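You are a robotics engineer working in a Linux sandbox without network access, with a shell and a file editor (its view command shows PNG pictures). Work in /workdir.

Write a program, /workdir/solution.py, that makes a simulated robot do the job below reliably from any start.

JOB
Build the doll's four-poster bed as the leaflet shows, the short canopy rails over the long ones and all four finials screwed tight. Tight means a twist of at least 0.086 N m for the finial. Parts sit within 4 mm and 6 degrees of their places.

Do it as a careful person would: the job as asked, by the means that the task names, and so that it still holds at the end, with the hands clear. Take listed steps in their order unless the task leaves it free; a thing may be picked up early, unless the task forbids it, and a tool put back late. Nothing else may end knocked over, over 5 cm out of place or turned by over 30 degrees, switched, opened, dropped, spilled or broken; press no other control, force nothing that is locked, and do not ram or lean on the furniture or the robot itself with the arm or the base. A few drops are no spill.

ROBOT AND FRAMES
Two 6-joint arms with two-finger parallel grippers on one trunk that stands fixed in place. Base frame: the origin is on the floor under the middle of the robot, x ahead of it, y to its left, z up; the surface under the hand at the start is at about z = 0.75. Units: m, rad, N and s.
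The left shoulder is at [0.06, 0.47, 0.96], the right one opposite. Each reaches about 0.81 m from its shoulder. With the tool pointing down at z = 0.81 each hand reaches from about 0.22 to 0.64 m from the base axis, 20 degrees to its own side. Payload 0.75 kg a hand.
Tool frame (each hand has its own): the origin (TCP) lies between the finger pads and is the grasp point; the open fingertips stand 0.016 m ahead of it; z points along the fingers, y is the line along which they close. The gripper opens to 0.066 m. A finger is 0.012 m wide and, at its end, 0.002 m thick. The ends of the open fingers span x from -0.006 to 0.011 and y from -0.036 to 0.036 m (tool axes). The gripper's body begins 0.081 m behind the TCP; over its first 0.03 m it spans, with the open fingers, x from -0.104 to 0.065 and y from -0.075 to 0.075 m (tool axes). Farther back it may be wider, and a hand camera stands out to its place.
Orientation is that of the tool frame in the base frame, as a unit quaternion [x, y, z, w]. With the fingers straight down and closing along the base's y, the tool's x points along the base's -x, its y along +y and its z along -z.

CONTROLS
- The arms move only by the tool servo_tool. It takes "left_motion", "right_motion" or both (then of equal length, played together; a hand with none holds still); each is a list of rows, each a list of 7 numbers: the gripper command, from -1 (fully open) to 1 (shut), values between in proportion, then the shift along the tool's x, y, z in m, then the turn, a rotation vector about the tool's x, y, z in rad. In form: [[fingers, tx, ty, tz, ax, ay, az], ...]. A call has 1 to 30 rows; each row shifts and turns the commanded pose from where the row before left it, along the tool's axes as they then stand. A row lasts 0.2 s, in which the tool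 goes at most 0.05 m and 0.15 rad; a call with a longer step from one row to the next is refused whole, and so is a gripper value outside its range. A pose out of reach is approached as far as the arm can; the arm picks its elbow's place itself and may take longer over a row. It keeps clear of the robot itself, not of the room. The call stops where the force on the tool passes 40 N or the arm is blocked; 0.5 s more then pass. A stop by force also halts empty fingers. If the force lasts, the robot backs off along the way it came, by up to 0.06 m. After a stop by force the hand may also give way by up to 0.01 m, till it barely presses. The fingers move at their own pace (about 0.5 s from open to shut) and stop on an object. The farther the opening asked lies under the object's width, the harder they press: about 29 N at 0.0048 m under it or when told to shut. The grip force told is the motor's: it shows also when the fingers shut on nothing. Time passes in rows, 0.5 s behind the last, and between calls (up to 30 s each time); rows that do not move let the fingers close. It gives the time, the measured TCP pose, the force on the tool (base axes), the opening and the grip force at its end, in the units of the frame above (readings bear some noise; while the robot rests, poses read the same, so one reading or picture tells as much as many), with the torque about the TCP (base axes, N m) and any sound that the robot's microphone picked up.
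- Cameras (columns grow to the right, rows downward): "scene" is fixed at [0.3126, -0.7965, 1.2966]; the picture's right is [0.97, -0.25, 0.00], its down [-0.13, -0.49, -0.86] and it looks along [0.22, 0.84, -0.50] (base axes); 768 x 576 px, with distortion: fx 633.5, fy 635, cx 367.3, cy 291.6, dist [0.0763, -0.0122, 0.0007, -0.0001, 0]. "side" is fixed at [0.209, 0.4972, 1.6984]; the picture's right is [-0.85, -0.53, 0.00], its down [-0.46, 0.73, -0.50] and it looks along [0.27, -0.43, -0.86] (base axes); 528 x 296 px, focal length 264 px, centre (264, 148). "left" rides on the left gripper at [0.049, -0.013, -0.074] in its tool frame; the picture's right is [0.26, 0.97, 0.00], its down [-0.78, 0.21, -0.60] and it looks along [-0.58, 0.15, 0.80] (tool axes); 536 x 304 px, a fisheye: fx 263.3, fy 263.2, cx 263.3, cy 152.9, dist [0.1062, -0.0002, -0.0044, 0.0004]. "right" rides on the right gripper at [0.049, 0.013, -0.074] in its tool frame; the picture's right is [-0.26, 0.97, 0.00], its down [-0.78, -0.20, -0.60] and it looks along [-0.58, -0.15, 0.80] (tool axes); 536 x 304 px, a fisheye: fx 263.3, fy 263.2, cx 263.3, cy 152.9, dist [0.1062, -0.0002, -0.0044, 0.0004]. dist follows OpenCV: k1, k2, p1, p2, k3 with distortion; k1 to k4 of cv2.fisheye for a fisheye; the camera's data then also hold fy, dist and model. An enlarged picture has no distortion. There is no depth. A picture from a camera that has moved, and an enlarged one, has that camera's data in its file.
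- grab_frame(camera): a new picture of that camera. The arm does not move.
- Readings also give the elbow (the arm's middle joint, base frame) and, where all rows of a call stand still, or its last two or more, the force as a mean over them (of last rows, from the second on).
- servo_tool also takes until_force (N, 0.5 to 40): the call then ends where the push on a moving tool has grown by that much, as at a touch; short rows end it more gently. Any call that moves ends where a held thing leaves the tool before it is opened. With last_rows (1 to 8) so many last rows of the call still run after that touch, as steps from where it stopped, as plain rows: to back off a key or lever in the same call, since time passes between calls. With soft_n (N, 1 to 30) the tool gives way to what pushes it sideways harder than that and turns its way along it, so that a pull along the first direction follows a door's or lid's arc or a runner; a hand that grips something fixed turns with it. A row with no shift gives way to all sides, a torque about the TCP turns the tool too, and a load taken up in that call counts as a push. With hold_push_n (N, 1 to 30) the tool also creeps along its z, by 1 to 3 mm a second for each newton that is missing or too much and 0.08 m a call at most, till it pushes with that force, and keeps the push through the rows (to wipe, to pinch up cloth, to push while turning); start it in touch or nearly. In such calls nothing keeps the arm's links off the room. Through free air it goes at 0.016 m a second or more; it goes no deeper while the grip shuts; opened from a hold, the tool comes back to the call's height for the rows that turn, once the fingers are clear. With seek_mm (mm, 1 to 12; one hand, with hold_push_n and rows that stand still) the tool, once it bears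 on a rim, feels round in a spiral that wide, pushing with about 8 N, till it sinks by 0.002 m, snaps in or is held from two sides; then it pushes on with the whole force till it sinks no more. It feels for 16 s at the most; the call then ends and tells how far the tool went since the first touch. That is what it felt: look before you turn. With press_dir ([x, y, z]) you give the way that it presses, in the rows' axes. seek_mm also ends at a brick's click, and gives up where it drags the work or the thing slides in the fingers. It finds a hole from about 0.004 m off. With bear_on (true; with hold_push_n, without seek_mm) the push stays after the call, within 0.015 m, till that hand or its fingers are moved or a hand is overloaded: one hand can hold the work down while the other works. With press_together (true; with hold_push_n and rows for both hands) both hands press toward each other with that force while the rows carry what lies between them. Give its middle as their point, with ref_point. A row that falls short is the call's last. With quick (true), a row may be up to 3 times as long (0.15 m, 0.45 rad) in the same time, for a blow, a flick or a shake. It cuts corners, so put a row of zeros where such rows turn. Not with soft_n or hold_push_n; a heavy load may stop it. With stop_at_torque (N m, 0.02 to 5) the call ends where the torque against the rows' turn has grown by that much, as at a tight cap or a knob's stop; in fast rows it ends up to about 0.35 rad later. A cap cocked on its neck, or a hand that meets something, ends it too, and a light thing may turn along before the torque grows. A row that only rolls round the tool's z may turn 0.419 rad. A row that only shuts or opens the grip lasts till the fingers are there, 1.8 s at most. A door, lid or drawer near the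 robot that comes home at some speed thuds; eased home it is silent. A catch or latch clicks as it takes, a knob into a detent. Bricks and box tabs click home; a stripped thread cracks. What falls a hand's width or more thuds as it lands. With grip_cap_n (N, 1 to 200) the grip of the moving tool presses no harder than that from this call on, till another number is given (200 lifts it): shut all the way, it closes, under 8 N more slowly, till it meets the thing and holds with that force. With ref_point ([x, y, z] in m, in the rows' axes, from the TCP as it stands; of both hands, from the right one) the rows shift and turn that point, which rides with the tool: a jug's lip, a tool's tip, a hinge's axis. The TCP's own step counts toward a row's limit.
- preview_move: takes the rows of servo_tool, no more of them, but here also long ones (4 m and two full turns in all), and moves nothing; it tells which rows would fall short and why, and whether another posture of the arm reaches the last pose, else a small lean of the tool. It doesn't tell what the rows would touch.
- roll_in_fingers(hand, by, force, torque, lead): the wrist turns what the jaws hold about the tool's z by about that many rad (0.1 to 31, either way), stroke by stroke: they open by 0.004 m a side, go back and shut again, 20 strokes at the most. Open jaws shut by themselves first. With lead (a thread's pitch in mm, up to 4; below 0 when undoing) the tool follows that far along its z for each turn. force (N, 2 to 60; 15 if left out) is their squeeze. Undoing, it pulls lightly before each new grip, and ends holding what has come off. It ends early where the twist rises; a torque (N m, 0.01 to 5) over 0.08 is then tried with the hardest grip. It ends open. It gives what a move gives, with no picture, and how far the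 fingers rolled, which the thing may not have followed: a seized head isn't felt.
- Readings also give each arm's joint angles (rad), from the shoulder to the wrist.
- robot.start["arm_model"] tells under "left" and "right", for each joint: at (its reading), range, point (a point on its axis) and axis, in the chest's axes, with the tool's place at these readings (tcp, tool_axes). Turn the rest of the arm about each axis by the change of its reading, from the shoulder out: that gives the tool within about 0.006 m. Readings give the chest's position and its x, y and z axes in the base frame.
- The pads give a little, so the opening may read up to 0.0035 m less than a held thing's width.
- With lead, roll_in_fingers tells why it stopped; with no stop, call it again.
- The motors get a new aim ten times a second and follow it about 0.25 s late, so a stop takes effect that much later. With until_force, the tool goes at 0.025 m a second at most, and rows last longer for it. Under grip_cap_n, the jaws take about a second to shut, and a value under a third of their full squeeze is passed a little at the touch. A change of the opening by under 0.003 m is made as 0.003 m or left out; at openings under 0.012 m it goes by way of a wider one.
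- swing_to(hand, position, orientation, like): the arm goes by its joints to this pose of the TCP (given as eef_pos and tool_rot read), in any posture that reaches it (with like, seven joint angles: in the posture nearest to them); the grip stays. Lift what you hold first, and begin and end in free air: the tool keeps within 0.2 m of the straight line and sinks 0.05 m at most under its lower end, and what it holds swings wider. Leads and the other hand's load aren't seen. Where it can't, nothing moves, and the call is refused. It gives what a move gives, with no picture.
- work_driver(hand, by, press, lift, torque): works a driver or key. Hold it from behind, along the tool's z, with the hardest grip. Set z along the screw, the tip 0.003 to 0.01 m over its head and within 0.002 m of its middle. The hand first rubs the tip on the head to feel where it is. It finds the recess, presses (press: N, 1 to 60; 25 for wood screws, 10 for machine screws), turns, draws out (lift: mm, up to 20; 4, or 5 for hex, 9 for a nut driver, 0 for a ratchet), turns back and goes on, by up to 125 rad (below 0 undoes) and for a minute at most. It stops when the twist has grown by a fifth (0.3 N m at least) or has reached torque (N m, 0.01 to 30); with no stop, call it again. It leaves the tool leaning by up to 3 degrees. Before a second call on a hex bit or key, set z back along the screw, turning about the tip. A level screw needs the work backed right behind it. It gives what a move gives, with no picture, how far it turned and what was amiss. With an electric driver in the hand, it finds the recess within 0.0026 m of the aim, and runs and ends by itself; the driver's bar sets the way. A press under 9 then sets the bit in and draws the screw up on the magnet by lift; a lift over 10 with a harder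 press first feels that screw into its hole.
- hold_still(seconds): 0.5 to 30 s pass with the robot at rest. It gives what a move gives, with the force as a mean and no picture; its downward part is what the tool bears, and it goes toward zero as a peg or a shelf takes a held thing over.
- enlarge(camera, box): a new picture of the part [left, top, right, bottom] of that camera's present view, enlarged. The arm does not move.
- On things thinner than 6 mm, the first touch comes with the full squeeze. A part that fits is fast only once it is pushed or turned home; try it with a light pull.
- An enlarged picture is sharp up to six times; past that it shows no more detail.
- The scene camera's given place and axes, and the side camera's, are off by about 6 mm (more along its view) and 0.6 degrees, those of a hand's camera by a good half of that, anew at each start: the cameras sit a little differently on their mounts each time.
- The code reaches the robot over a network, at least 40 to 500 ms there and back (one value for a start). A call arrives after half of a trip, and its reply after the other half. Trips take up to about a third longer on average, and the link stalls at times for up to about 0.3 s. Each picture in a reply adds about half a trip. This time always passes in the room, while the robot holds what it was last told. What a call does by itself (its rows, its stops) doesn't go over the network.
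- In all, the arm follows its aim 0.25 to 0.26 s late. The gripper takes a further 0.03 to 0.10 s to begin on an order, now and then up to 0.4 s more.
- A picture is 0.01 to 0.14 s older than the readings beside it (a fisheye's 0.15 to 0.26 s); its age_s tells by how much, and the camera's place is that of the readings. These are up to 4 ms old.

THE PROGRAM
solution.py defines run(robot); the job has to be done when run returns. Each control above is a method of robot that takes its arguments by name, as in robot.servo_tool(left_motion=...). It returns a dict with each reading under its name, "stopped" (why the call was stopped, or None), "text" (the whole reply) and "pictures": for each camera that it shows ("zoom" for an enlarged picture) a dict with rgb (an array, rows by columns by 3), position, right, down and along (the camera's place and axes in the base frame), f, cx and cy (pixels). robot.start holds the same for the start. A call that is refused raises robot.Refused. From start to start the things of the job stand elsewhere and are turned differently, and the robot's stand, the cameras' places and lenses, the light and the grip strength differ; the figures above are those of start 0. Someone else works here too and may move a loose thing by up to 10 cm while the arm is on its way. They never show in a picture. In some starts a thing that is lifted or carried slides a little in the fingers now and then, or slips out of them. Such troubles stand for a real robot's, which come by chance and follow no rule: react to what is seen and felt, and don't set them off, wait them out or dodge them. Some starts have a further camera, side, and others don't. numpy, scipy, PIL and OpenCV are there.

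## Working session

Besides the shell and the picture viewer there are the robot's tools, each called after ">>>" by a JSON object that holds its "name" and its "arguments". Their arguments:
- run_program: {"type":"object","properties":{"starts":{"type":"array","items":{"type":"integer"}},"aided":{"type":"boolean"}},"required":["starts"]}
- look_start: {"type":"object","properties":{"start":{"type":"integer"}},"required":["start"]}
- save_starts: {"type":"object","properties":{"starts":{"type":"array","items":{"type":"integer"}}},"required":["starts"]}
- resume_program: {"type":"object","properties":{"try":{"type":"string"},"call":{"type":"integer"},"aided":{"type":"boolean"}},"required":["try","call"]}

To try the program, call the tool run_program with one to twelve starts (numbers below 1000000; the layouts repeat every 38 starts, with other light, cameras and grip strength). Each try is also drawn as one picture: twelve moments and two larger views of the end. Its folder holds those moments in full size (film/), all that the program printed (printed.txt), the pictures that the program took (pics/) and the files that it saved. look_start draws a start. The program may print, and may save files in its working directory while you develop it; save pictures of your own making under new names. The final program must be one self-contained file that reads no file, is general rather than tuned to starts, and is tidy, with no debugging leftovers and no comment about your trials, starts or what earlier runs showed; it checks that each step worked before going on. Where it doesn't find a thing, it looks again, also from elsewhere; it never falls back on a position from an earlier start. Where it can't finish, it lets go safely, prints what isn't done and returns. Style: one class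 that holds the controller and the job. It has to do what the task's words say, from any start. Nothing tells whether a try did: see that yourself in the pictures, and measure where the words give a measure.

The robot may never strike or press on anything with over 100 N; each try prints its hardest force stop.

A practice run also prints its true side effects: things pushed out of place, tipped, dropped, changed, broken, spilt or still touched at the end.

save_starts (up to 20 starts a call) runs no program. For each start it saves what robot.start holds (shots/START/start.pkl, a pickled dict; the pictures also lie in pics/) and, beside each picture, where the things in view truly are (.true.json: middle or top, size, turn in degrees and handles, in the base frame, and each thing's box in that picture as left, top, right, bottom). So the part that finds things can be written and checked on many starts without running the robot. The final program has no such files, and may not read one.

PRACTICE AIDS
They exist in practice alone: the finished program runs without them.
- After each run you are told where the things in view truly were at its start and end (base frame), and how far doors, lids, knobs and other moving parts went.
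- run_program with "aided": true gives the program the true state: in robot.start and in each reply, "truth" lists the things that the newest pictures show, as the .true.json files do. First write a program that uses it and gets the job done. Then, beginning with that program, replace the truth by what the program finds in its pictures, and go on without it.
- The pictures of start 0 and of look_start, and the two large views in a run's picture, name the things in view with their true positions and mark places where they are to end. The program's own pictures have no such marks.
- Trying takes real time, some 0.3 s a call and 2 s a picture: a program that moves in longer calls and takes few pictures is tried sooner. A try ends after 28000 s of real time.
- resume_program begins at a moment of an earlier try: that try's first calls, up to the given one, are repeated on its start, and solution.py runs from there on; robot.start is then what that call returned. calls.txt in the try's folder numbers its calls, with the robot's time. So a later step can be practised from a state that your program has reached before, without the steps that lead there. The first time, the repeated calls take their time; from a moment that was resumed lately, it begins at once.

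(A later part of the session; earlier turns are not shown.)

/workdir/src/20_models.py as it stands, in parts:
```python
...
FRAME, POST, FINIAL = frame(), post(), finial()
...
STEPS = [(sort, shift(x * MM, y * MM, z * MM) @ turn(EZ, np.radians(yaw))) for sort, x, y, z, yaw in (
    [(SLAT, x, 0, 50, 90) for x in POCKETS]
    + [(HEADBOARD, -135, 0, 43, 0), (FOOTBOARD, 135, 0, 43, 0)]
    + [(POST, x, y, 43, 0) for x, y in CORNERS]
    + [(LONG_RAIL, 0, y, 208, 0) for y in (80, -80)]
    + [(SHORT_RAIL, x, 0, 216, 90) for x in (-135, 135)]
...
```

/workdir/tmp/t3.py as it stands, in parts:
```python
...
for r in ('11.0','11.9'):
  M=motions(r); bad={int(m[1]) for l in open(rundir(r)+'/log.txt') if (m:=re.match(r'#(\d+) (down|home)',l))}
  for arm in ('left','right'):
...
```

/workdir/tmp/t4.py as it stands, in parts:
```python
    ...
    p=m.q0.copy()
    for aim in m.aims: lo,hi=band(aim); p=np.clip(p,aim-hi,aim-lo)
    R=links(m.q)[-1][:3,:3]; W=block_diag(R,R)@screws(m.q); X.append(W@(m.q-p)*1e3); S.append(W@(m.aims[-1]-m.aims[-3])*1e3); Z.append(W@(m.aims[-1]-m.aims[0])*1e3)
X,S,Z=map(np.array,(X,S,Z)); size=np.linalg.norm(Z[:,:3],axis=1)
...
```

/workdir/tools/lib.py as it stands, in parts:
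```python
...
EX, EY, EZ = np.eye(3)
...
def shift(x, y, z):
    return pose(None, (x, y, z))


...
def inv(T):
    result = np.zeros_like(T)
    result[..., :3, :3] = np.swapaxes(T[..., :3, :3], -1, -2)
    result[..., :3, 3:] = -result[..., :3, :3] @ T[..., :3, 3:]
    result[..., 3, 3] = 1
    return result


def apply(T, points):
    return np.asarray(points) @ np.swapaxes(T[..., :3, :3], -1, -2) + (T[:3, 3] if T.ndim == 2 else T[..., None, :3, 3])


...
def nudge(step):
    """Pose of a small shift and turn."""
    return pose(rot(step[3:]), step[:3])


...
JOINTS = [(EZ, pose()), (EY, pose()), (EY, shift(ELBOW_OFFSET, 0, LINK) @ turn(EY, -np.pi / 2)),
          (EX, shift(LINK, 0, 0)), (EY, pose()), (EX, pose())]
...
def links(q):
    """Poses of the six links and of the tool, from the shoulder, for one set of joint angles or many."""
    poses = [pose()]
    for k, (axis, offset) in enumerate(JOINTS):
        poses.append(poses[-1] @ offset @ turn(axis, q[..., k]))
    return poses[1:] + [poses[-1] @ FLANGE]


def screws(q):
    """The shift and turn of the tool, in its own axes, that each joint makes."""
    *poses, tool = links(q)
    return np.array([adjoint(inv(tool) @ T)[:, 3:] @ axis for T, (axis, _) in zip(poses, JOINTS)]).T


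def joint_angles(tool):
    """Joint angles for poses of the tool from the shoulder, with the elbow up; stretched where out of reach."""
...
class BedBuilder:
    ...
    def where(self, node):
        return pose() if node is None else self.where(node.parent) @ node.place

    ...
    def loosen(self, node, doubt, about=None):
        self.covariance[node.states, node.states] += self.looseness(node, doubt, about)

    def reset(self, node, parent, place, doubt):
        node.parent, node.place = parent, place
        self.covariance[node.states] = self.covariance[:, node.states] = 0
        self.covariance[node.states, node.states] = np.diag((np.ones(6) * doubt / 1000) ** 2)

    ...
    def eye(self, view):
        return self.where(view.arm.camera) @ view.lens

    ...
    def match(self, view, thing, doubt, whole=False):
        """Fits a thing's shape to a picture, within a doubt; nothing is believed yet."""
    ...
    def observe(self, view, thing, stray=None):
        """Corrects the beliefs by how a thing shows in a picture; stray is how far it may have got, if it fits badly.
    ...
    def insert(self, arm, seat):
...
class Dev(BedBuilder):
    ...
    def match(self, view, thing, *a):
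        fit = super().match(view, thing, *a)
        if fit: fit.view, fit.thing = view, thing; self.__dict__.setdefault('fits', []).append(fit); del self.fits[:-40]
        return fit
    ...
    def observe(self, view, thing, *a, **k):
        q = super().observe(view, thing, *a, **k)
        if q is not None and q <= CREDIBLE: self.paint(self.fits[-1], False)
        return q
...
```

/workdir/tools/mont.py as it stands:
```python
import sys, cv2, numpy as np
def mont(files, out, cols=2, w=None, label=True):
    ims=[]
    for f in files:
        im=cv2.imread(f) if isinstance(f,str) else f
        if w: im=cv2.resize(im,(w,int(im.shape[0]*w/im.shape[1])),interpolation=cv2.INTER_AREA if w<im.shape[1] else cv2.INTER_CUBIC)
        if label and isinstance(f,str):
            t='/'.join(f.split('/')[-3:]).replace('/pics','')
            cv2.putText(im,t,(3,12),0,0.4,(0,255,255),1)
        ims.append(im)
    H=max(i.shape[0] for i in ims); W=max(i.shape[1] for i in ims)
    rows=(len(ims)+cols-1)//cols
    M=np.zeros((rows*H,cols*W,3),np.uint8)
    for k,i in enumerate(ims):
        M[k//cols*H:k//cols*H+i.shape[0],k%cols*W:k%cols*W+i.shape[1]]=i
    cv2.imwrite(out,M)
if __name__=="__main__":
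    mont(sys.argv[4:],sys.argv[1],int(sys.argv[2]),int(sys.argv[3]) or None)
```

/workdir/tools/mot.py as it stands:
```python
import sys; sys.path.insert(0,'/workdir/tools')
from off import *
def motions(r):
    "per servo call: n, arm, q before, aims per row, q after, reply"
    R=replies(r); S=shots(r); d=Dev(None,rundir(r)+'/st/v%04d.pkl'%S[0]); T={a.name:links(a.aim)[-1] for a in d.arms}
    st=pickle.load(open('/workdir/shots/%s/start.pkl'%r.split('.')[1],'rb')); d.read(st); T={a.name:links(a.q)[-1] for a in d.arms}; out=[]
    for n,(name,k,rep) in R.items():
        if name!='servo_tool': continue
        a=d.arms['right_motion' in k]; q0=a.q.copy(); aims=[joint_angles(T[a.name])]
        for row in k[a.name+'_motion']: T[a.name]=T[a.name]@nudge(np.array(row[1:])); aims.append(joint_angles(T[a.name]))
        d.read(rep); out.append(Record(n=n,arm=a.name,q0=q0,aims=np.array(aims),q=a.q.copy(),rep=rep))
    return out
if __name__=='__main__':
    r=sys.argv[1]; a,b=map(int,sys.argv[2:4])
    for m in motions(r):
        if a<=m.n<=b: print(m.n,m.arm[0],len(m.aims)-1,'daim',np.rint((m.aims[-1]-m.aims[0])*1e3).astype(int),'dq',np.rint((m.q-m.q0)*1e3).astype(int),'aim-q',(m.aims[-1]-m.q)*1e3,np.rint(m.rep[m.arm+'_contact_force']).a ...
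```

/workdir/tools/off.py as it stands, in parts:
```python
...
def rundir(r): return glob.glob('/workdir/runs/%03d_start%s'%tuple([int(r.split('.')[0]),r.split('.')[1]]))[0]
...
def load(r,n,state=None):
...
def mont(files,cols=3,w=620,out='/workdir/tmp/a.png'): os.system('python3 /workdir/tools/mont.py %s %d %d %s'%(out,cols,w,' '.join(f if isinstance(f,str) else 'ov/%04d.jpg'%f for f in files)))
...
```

```bash
cd /workdir && sed -i 's/m.aims\[-3\]/m.aims[-3:][0]/' tmp/t4.py; python3 tmp/t4.py | tail -14
```

```text
0 5 7 [ 432.24  209.15 2598.76 1415.42 3678.74   12.94] diff [ 17.13  42.75 265.83 189.96 590.64  74.39]
5 12 19 [ 518.94  531.72 6517.99 5638.66 7993.76   11.92] diff [ 87.15  70.58 262.99 341.59 352.02  47.17]
12 25 51 [ 410.47  245.21 4080.94 3782.67 5696.14   11.97] diff [ 77.13  87.12 343.12 471.42 565.78 646.46]
25 50 103 [ 435.8   339.97 4368.22 4557.89 6335.04    9.69] diff [ 64.56  54.53 176.34 215.87 290.71  19.21]
50 100 50 [ 382.    322.23 4624.29 5038.6  5978.98   41.72] diff [221.64 180.14 351.08 442.06 441.12  78.61]
100 9999 148 [ 522.06  431.79 4306.75 4414.38 6061.74 1894.98] diff [ 534.26  684.03 2548.39 3282.6  3235.71 2035.51]
auto [np.float64(0.43), np.float64(0.45), np.float64(0.65), np.float64(0.83), np.float64(0.49), np.float64(0.12)]
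last [np.float64(0.28), np.float64(0.22), np.float64(0.02), np.float64(0.25), np.float64(0.08), np.float64(0.6)]
[[ 1.   -0.23  0.24 -0.03 -0.09 -0.06]
 [-0.23  1.   -0.08  0.37  0.04  0.17]
 [ 0.24 -0.08  1.   -0.   -0.76 -0.  ]
 [-0.03  0.37 -0.    1.    0.01 -0.03]
 [-0.09  0.04 -0.76  0.01  1.   -0.11]
 [-0.06  0.17 -0.   -0.03 -0.11  1.  ]]
```

```bash
cd /workdir && sed -i 's/p=np.clip(p,aim-hi,aim-lo)/p=np.clip(p,aim-hi\/1e3,aim-lo\/1e3)/' tmp/t4.py; python3 tmp/t4.py | tail -14
```

```text
0 5 7 [1.41 0.66 1.05 2.46 3.71 4.08] diff [0.79 1.23 0.73 4.37 3.27 3.3 ]
5 12 19 [0.76 1.01 1.48 3.48 2.57 2.96] diff [0.77 0.69 1.39 5.   3.17 3.34]
12 25 51 [1.03 0.81 1.15 3.46 3.56 3.21] diff [0.57 0.89 0.93 4.24 3.64 3.68]
25 50 103 [0.77 0.72 1.26 2.81 2.59 2.82] diff [0.88 0.97 1.04 3.62 2.7  3.9 ]
50 100 50 [0.88 0.98 1.67 2.89 2.8  2.04] diff [1.18 0.88 1.2  3.4  4.4  3.58]
100 9999 148 [0.98 0.68 1.4  3.04 3.17 3.7 ] diff [1.28 1.   1.52 4.67 4.58 3.96]
auto [np.float64(0.47), np.float64(0.29), np.float64(0.4), np.float64(0.11), np.float64(0.18), np.float64(0.07)]
last [np.float64(-0.14), np.float64(-0.16), np.float64(-0.01), np.float64(-0.14), np.float64(-0.13), np.float64(-0.23)]
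[[ 1.    0.07  0.08 -0.03 -0.23 -0.1 ]
 [ 0.07  1.    0.01  0.09  0.06  0.08]
 [ 0.08  0.01  1.   -0.01 -0.55 -0.06]
 [-0.03  0.09 -0.01  1.   -0.06 -0.02]
 [-0.23  0.06 -0.55 -0.06  1.    0.06]
 [-0.1   0.08 -0.06 -0.02  0.06  1.  ]]
```

```bash
cd /workdir && cat > tmp/t5.py <<'EOF'
import sys; sys.path.insert(0,'/workdir/tools')
from mot import *
import re
from scipy.optimize import least_squares
np.set_printoptions(precision=2)
D=[]
for r in ('11.0','11.9'):
  M=motions(r); bad={int(m[1]) for l in open(rundir(r)+'/log.txt') if (m:=re.match(r'#(\d+) (down|home)',l))}
  for arm in ('left','right'):
    L=[m for m in M if m.arm==arm and m.n not in bad and np.abs(m.aims[-1]-m.aims[0]).max()>1e-4 and m.n<470]
    for m in L: m.T=links(m.aims[-8:])[-1]; m.J=screws(m.q); m.R=links(m.q)[-1][:3,:3]; m.size=np.abs(m.aims[-1]-m.aims[0]).max()
    D.append(L)
def grav(q):
    *P,tool=links(q); hand=apply(tool,[0,0,-.115]); fore=apply(P[2],[.17,0,0]); up=apply(P[1],[.02,0,.2])
    return np.array([sum(7.5*np.cross(c-P[j][:3,3],-EZ)@(P[j][:3,:3]@JOINTS[j][0]) for k,c in ((1,up),(2,fore),(5,hand)) if k>=j) for j in range(6)])
for L in D:
    for m in L: m.t=grav(m.q)
def run(x,gp,gr):
    a,b=x[:12].reshape(2,6); c=np.r_[0,x[12],0,0,0,0]; out=[]
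    for L in D:
        E=np.eye(4)
        for m in L:
            aims=joint_angles(E@m.T); p=m.q0 if len(m.aims)<=8 else aims[0]; w=b+c*abs(m.t)
            for aim in aims: p=np.clip(p,aim-(a*m.t+w)/1e3,aim-(a*m.t-w)/1e3)
            e=m.J@(m.q-p); out.append(np.r_[m.R@e[:3],m.R@e[3:]]*1e3)
            T=E@m.T[-1]; E=T@nudge(e*np.repeat([gp,gr],3))@inv(m.T[-1])
    return np.array(out)
x=np.array([0,-3.49,-1.51,-10.1,-5.46,0,2.68,10.36,7.3,2.8,4,3.3,1.41]); small=np.array([m.size<.3 for L in D for m in L])
x=least_squares(lambda y:np.r_[(run(y,.3,.1)/[.6,.6,1,3,3,3]).ravel(),(y-x)*.1],x,loss='soft_l1',max_nfev=8).x; print(x)
for gp,gr in ((0,0),(.1,.05),(.2,.1),(.3,.1),(.3,.3),(.4,.1),(.5,.1),(.7,.7)):
    o=run(x,gp,gr); print(gp,gr,np.sqrt((o[small]**2).mean(0)),np.sqrt((o[~small]**2).mean(0)))
EOF
python3 tmp/t5.py
```

```text
[ 0.   -2.9  -1.48 -8.42 -4.37  0.    2.44  8.57  6.71  2.26  3.77  2.82  1.55]
0 0 [ 2.35  2.21  7.33 13.66 10.12  3.1 ] [ 1.8   2.43  6.86 14.33 10.29  3.34]
0.1 0.05 [0.89 0.84 1.42 4.03 3.41 2.72] [1.12 1.46 3.32 7.98 6.06 3.27]
0.2 0.1 [0.81 0.81 1.31 3.47 3.07 2.72] [1.1  1.39 3.14 6.93 5.35 3.3 ]
0.3 0.1 [0.79 0.8  1.28 3.45 3.05 2.72] [1.13 1.41 3.16 6.93 5.35 3.3 ]
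0.3 0.3 [0.82 0.82 1.27 3.27 3.   2.77] [1.16 1.36 3.09 6.41 5.06 3.5 ]
0.4 0.1 [0.79 0.81 1.27 3.44 3.04 2.71] [1.17 1.44 3.21 6.92 5.35 3.3 ]
0.5 0.1 [0.79 0.82 1.27 3.44 3.03 2.71] [1.21 1.48 3.28 6.92 5.35 3.3 ]
0.7 0.7 [0.86 0.86 1.33 3.43 3.14 3.03] [1.41 1.5  3.31 6.85 5.75 3.96]
```

```bash
cd /workdir && sed -n '/STEP 11/,/STEP 12/p' runs/011_start0/log.txt | tr -d '\n' | sed 's/#/\n#/g' | tr -s ' ' | grep -v frame | cut -c1-140; ls runs/011_start0/ov | awk -F. '$1>470 && $1<505' | tr '\n' ' '
```

```text
#478 === STEP 11 long rail cpu 40 06:05:51
#478 pick left 13 (5,0,17 t20 w18)
#481 see l long rail 13 n221 q1.00 s0.7 [ 0.4 0.2 -0.1 -0.5 -1.3 0.1]
#484 clasp left opening 16.9 of 18.0
#486 see l long rail 13 n98 q0.99 s0.4 [ 0.1 0.1 0. 1.6 -5.4 0.1]
#488 see l long rail 13 n66 q1.00 s0.4 [ 0. -0. 0.1 -0.4 0. 0.9]
#490 see r long rail 13 n213 q0.94 s0.8 [-0.4 -0.1 -0.2 6.6 7. -1.9]
#491 see r long rail 13 n256 q0.93 s0.7 [ 0. -0.2 0. 2.1 -0. -1.1]
#493 see r long rail 13 n213 q0.95 s1.4 [ 0. 0.1 0.1 4.5 0.6 -0.5]
#494 see r long rail 13 n259 q0.84 s0.7 [ 0. -0.1 0. 1.4 0.1 -0.4]
#495 see l long rail 13 n62 q1.00 s0.6 [ 0. -0. 0. -0.3 0.1 0.1]
#495 above [[-2.2 0.5 27. ] [-2.2 0.8 27.6]] [4.3 3.7 3.3]
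#496 down [[-0.8 -0.1 17.3] [-0.8 -0.3 17.7]]
#497 home [[ 0.1 0.1 -3.7] [ 0.1 0.2 -3.7]]
#498 see r long rail 13 n203 q0.96 s0.4 [ 0.1 0.1 0. 0.8 0.1 -0.2]
#499 see r long rail 13 n234 q0.90 s0.3 [-0. -0. -0. 0.9 -0. -0.3]
#499 seen [[ 0. 0.1 -3.6] [ 0. 0.3 -3.7]]
#502 see r long rail 13 n205 q0.96 s0.6 [ 0.1 -0.1 0. 9.8 -2. -0.2]
#503 see r long rail 13 n306 q0.94 s0.6 [ 0. -0. -0.2 3.6 3.3 1.1]
#504 see l long rail 13 n151 q0.89 s0.8 [-0.1 0.3 -0.3 -0.3 -2. -2.3]
#504 left [[-0. -0.2 -4.2] [-0. 0.2 -4. ]] [15.2 -0.7 -1.6]
#504 === STEP 12 short rail cpu 42 06:06:42
0473.jpg 0474.jpg 0477.jpg 0478.jpg 0481.jpg 0486.jpg 0488.jpg 0490.jpg 0491.jpg 0493.jpg 0494.jpg 0495.jpg 0498.jpg 0499.jpg 0502.jpg 0503.jpg 0504.jpg 
```

```bash
cd /workdir && cat > tmp/t2.py <<'EOF'
import sys; sys.path.insert(0,'/workdir/tools')
from off import *
for n in (490,491,498,499,502,503):
    d,v=load('11.0',n); d.observe(v,d.frame)
    for k in (26,24):
        t=d.nodes[k]; seat=min((s@a for sort,s in STEPS if sort is POST for a in POST.alike),key=lambda s:np.abs(s-t.place).sum())
        d.reset(t,d.frame,seat,0); d.loosen(t,(.3,.3,.5,25,25,25),d.where(t)@shift(0,0,.01))
        if d.observe(v,t): print('    top',(apply(t.place,[0,0,.189])-apply(seat,[0,0,.189]))*1e3)
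mont([490,491,503],3,640)
EOF
python3 tmp/t2.py | grep -v frame
```

```text
#490    see r post 24 n123 q0.87 s0.7 [-0.4  0.4  0.1  1.  -4.  -0.7]
    top [ 0.  -0.7  0.1]
#491    see r post 26 n144 q0.90 s1.1 [-0.1 -0.3  0.1  1.3 -0.1  2. ]
    top [-0.  -0.4  0.1]
#498    see r post 24 n86 q0.93 s1.0 [-0.2  0.4 -0.1 -0.1 -1.5 -0.1]
    top [-0.2 -0.3 -0. ]
#499    see r post 26 n146 q0.80 s1.2 [  0.   -0.2  -0.   -0.6   0.8 -11.9]
    top [ 0.2 -0.1  0. ]
#502    see r post 24 n92 q0.95 s1.1 [-0.2  0.5 -0.  -0.8 -1.2 -0.1]
    top [-0.4 -0.2  0. ]
#503    see r post 26 n134 q0.83 s1.2 [-0.  -0.3  0.   0.3  0.3 -4.8]
    top [ 0.1 -0.3  0.1]
```

View /workdir/tmp/a.png

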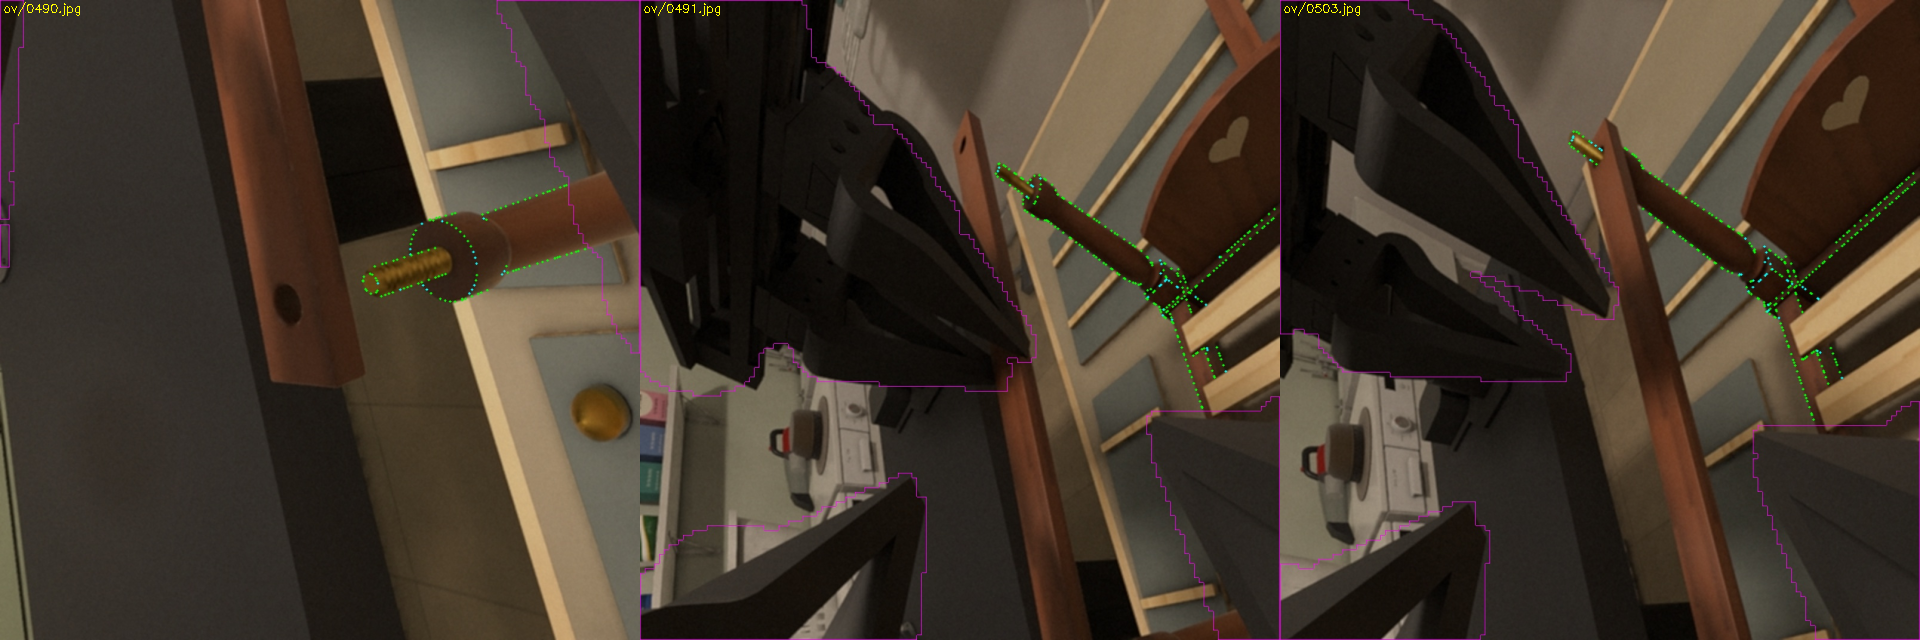

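```bash
cd /workdir && sed -n '/STEP 3/,/STEP 4/p' runs/011_start9/log.txt | tr -d '\n' | sed 's/#/\n#/g' | tr -s ' ' | cut -c1-140; grep TEXT runs/011_start*/log.txt | cut -c1-200 | head
```

```text
#172 === STEP 3 slat cpu 18 05:55:10
#172 pick left 18 (-34,0,10 t40 w26)
#174 see l slat 18 n181 q0.98 s0.6 [ 0.5 -0.1 0.1 -1.2 0.4 2.5]
#179 clasp left opening 24.7 of 26.0
#181 see l slat 18 n130 q0.95 s1.4 [ 0.3 0.1 0.4 -5.7 -0.6 16. ]
#184 see l frame 9 n501 q0.82 s1.3 [ 0.4 0.4 0.2 -0.3 0.2 0.1]
#184 see l slat 18 n103 q0.93 s0.9 [ 0.1 0. 0. -2.5 -0. -0.1]
#185 see l frame 9 n13 q0.93 s0.6 [ 0. -0. -0. -0.5 0.2 0. ]
#185 see l slat 18 n78 q0.97 s0.4 [ 0. -0.1 -0. 1.2 -0.2 -0.9]
#187 see r frame 9 n332 q0.73 s0.7 [ 0.1 -0.2 0. 0.2 0.2 -0.3]
#187 see r slat 18 n71 q0.83 s0.9 [-0.2 -0. 0.1 -4.7 0.9 0. ]
#188 see r frame 9 n455 q0.94 s1.0 [-0.2 -0. -0.1 -0.3 0.3 -0.2]
#188 see r slat 18 n194 q0.80 s1.2 [ 0. -0.1 -0.1 3. 1. -1.6]
#190 see r frame 9 n394 q0.78 s0.5 [-0. -0. 0. -0. 0.1 -0. ]
#190 see r slat 18 n79 q0.82 s0.9 [ 0. 0. 0.1 -0.5 0.3 -0. ]
#191 see r frame 9 n459 q0.97 s0.4 [ 0. 0. -0. -0. 0. -0.1]
#191 see r slat 18 n193 q0.81 s1.2 [-0.1 0. -0.1 3.2 0.7 0.1]
#192 see l frame 9 n454 q0.79 s0.9 [-0. -0.1 0. -0.1 -0.2 -0.1]
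#192 see l slat 18 n105 q0.95 s0.6 [-0. 0. -0. -0.1 -0.3 -0.2]
#193 see l frame 9 n22 q0.82 s0.5 [-0. -0. -0. -0.3 0.1 0.1]
#193 see l slat 18 n83 q0.96 s0.2 [ 0. 0. -0. 0.4 0. 0. ]
#193 above [[ 0.4 0.2 10.1] [ 0.1 0.2 9.9]] [0.9 1.3 0.9]
#194 down [[-1.3 0.9 3.7] [-1.1 0.9 4.2]]
#195 see r frame 9 n434 q0.77 s1.1 [ 0. 0. -0. 0.1 -0. 0.1]
#195 see r slat 18 n103 q0.50 s3.6 [ 9. -2.6 -12.2 -150.9 44.6 14.1]
#196 see r frame 9 n591 q0.87 s0.9 [ 0. 0. 0. -0.2 -0. 0. ]
#196 see r slat 18 n113 q0.59 s0.4 [-0.1 0.5 -0.1 -1.6 5.8 13.4]
#196 stuck [[ 3.3 9.6 -4.6] [ -0. 9.4 -12.2]]
#199 see r frame 9 n409 q0.71 s1.6 [ 0. -0. 0. -0.2 0.1 0.1]
#199 see r slat 18 n129 q0.78 s3.5 [ 10. -4.5 -13.4 -52.3 0.1 8.2]
#200 see r frame 9 n508 q0.83 s0.2 [-0.5 -0.2 -0. -0. -0. -0.5]
#200 REJ r slat 18 n88 q0.29 s1.4 [ -0. -2.5 -6.3 14.4 37.5 -15.4]
#201 see l frame 9 n489 q0.83 s1.4 [ 0.2 -0.1 0.3 0.7 0.2 1. ]
#201 REJ l slat 18 n98 q0.32 s1.8 [ 0.9 -0.5 -1.3 129. -15.1 -110.1]
#202 REJ l frame 9 n113 q0.31 s0.1 [ 0. 0.7 -0. -0. -0. -1.3]
#202 REJ l slat 18 n114 q0.37 s3.7 [ 2.4 2.7 7.7 220.5 -204.3 -12.7]
#202 above [[ 6. 10.4 -2.1] [ 4.9 10.4 -2.2]] [ 7.4 53.1 29.5]
#203 down [[-2.7 -1.2 -1.6] [-3.2 -1.2 -2.2]]
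#204 home [[-0.8 -0.4 -3.4] [-1.1 -0.4 -3.7]]
#205 see r frame 9 n567 q0.77 s0.7 [ 0. -0.1 0. -0.1 -0. 0.1]
#205 see r slat 18 n164 q0.71 s2.3 [ -0.2 -4.5 0.5 -28.8 2.2 3.6]
#206 see r frame 9 n578 q0.87 s0.2 [-0. 0. -0. -0. -0. -0.1]
#206 REJ r slat 18 n113 q0.23 s1.5 [-0.1 -3.9 -5.9 48.1 -8.1 4.3]
#206 seen [[ 4.1 -0.6 -2.7] [ 3.3 -0.6 -3.3]]
#209 see r frame 9 n652 q0.73 s0.9 [ 0. -0. 0. 0.1 -0. 0. ]
#209 REJ r slat 18 n188 q0.27 s4.9 [ 6.9 0.8 24.2 -130.8 12.2 43.1]
#210 see r frame 9 n580 q0.97 s0.3 [-0. 0. -0. -0. 0. -0.1]
#210 see r slat 18 n97 q0.67 s4.2 [-14.7 12. -14. 115.9 83. 94.1]
#211 see l frame 9 n704 q0.79 s1.2 [-0.3 -0. 0.2 -0.3 0.9 0.5]
#211 REJ l slat 18 n115 q0.47 s2.7 [ -0.2 -8.8 9.3 -16.6 158.8 15.3]
#212 see l frame 9 n240 q0.92 s0.6 [-0. -0. -0. -0.2 0.1 0.1]
#212 REJ l slat 18 n138 q0.29 s1.0 [ 0.3 -0.2 -2. -28.3 36.2 74.6]
#212 left [[ -0.7 -15.1 -10.8] [-16.2 -16.4 -23.6]] [89.5 88.9 98.4]
#212 === STEP 4 headboard cpu 21 05:56:22
```

```bash
cd /workdir && ls -la && wc -l src/*.py dev/*.py tools/*.py
```

```text
total 128
drwxr-xr-x 11 agent agent  4096 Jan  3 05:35 .
drwxr-xr-x 22 root  root   4096 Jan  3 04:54 ..
drwxr-xr-x  2 agent agent  4096 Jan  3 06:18 __pycache__
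drwxr-xr-x  2 agent agent  4096 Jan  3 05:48 dev
drwxr-xr-x  2 agent agent  4096 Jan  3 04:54 pics
drwxr-xr-x 20 agent agent  4096 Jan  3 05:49 runs
drwxr-xr-x 22 agent agent  4096 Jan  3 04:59 shots
-rw-r--r--  1 agent agent 81095 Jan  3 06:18 solution.py
drwxr-xr-x  2 agent agent  4096 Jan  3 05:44 src
drwxr-xr-x  3 agent agent  4096 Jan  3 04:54 start0
drwxr-xr-x  3 agent agent  4096 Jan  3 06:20 tmp
drwxr-xr-x  2 agent agent  4096 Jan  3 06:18 tools
   249 src/10_geom.py
    90 src/15_arm.py
   124 src/20_models.py
   127 src/25_pictures.py
   138 src/30_belief.py
   161 src/40_seeing.py
   134 src/50_moving.py
    88 src/60_survey.py
   106 src/70_planning.py
   156 src/75_handling.py
    11 src/80_job.py
     4 src/90_run.py
    76 dev/harness.py
    11 dev/job.py
     5 dev/survey.py
   133 tools/ba.py
    39 tools/dims.py
    60 tools/dry.py
    15 tools/ed.py
    81 tools/fit0.py
    39 tools/kin.py
    16 tools/lay.py
  1460 tools/lib.py
    18 tools/mont.py
    16 tools/mot.py
    23 tools/off.py
    21 tools/plot.py
  3401 total
```

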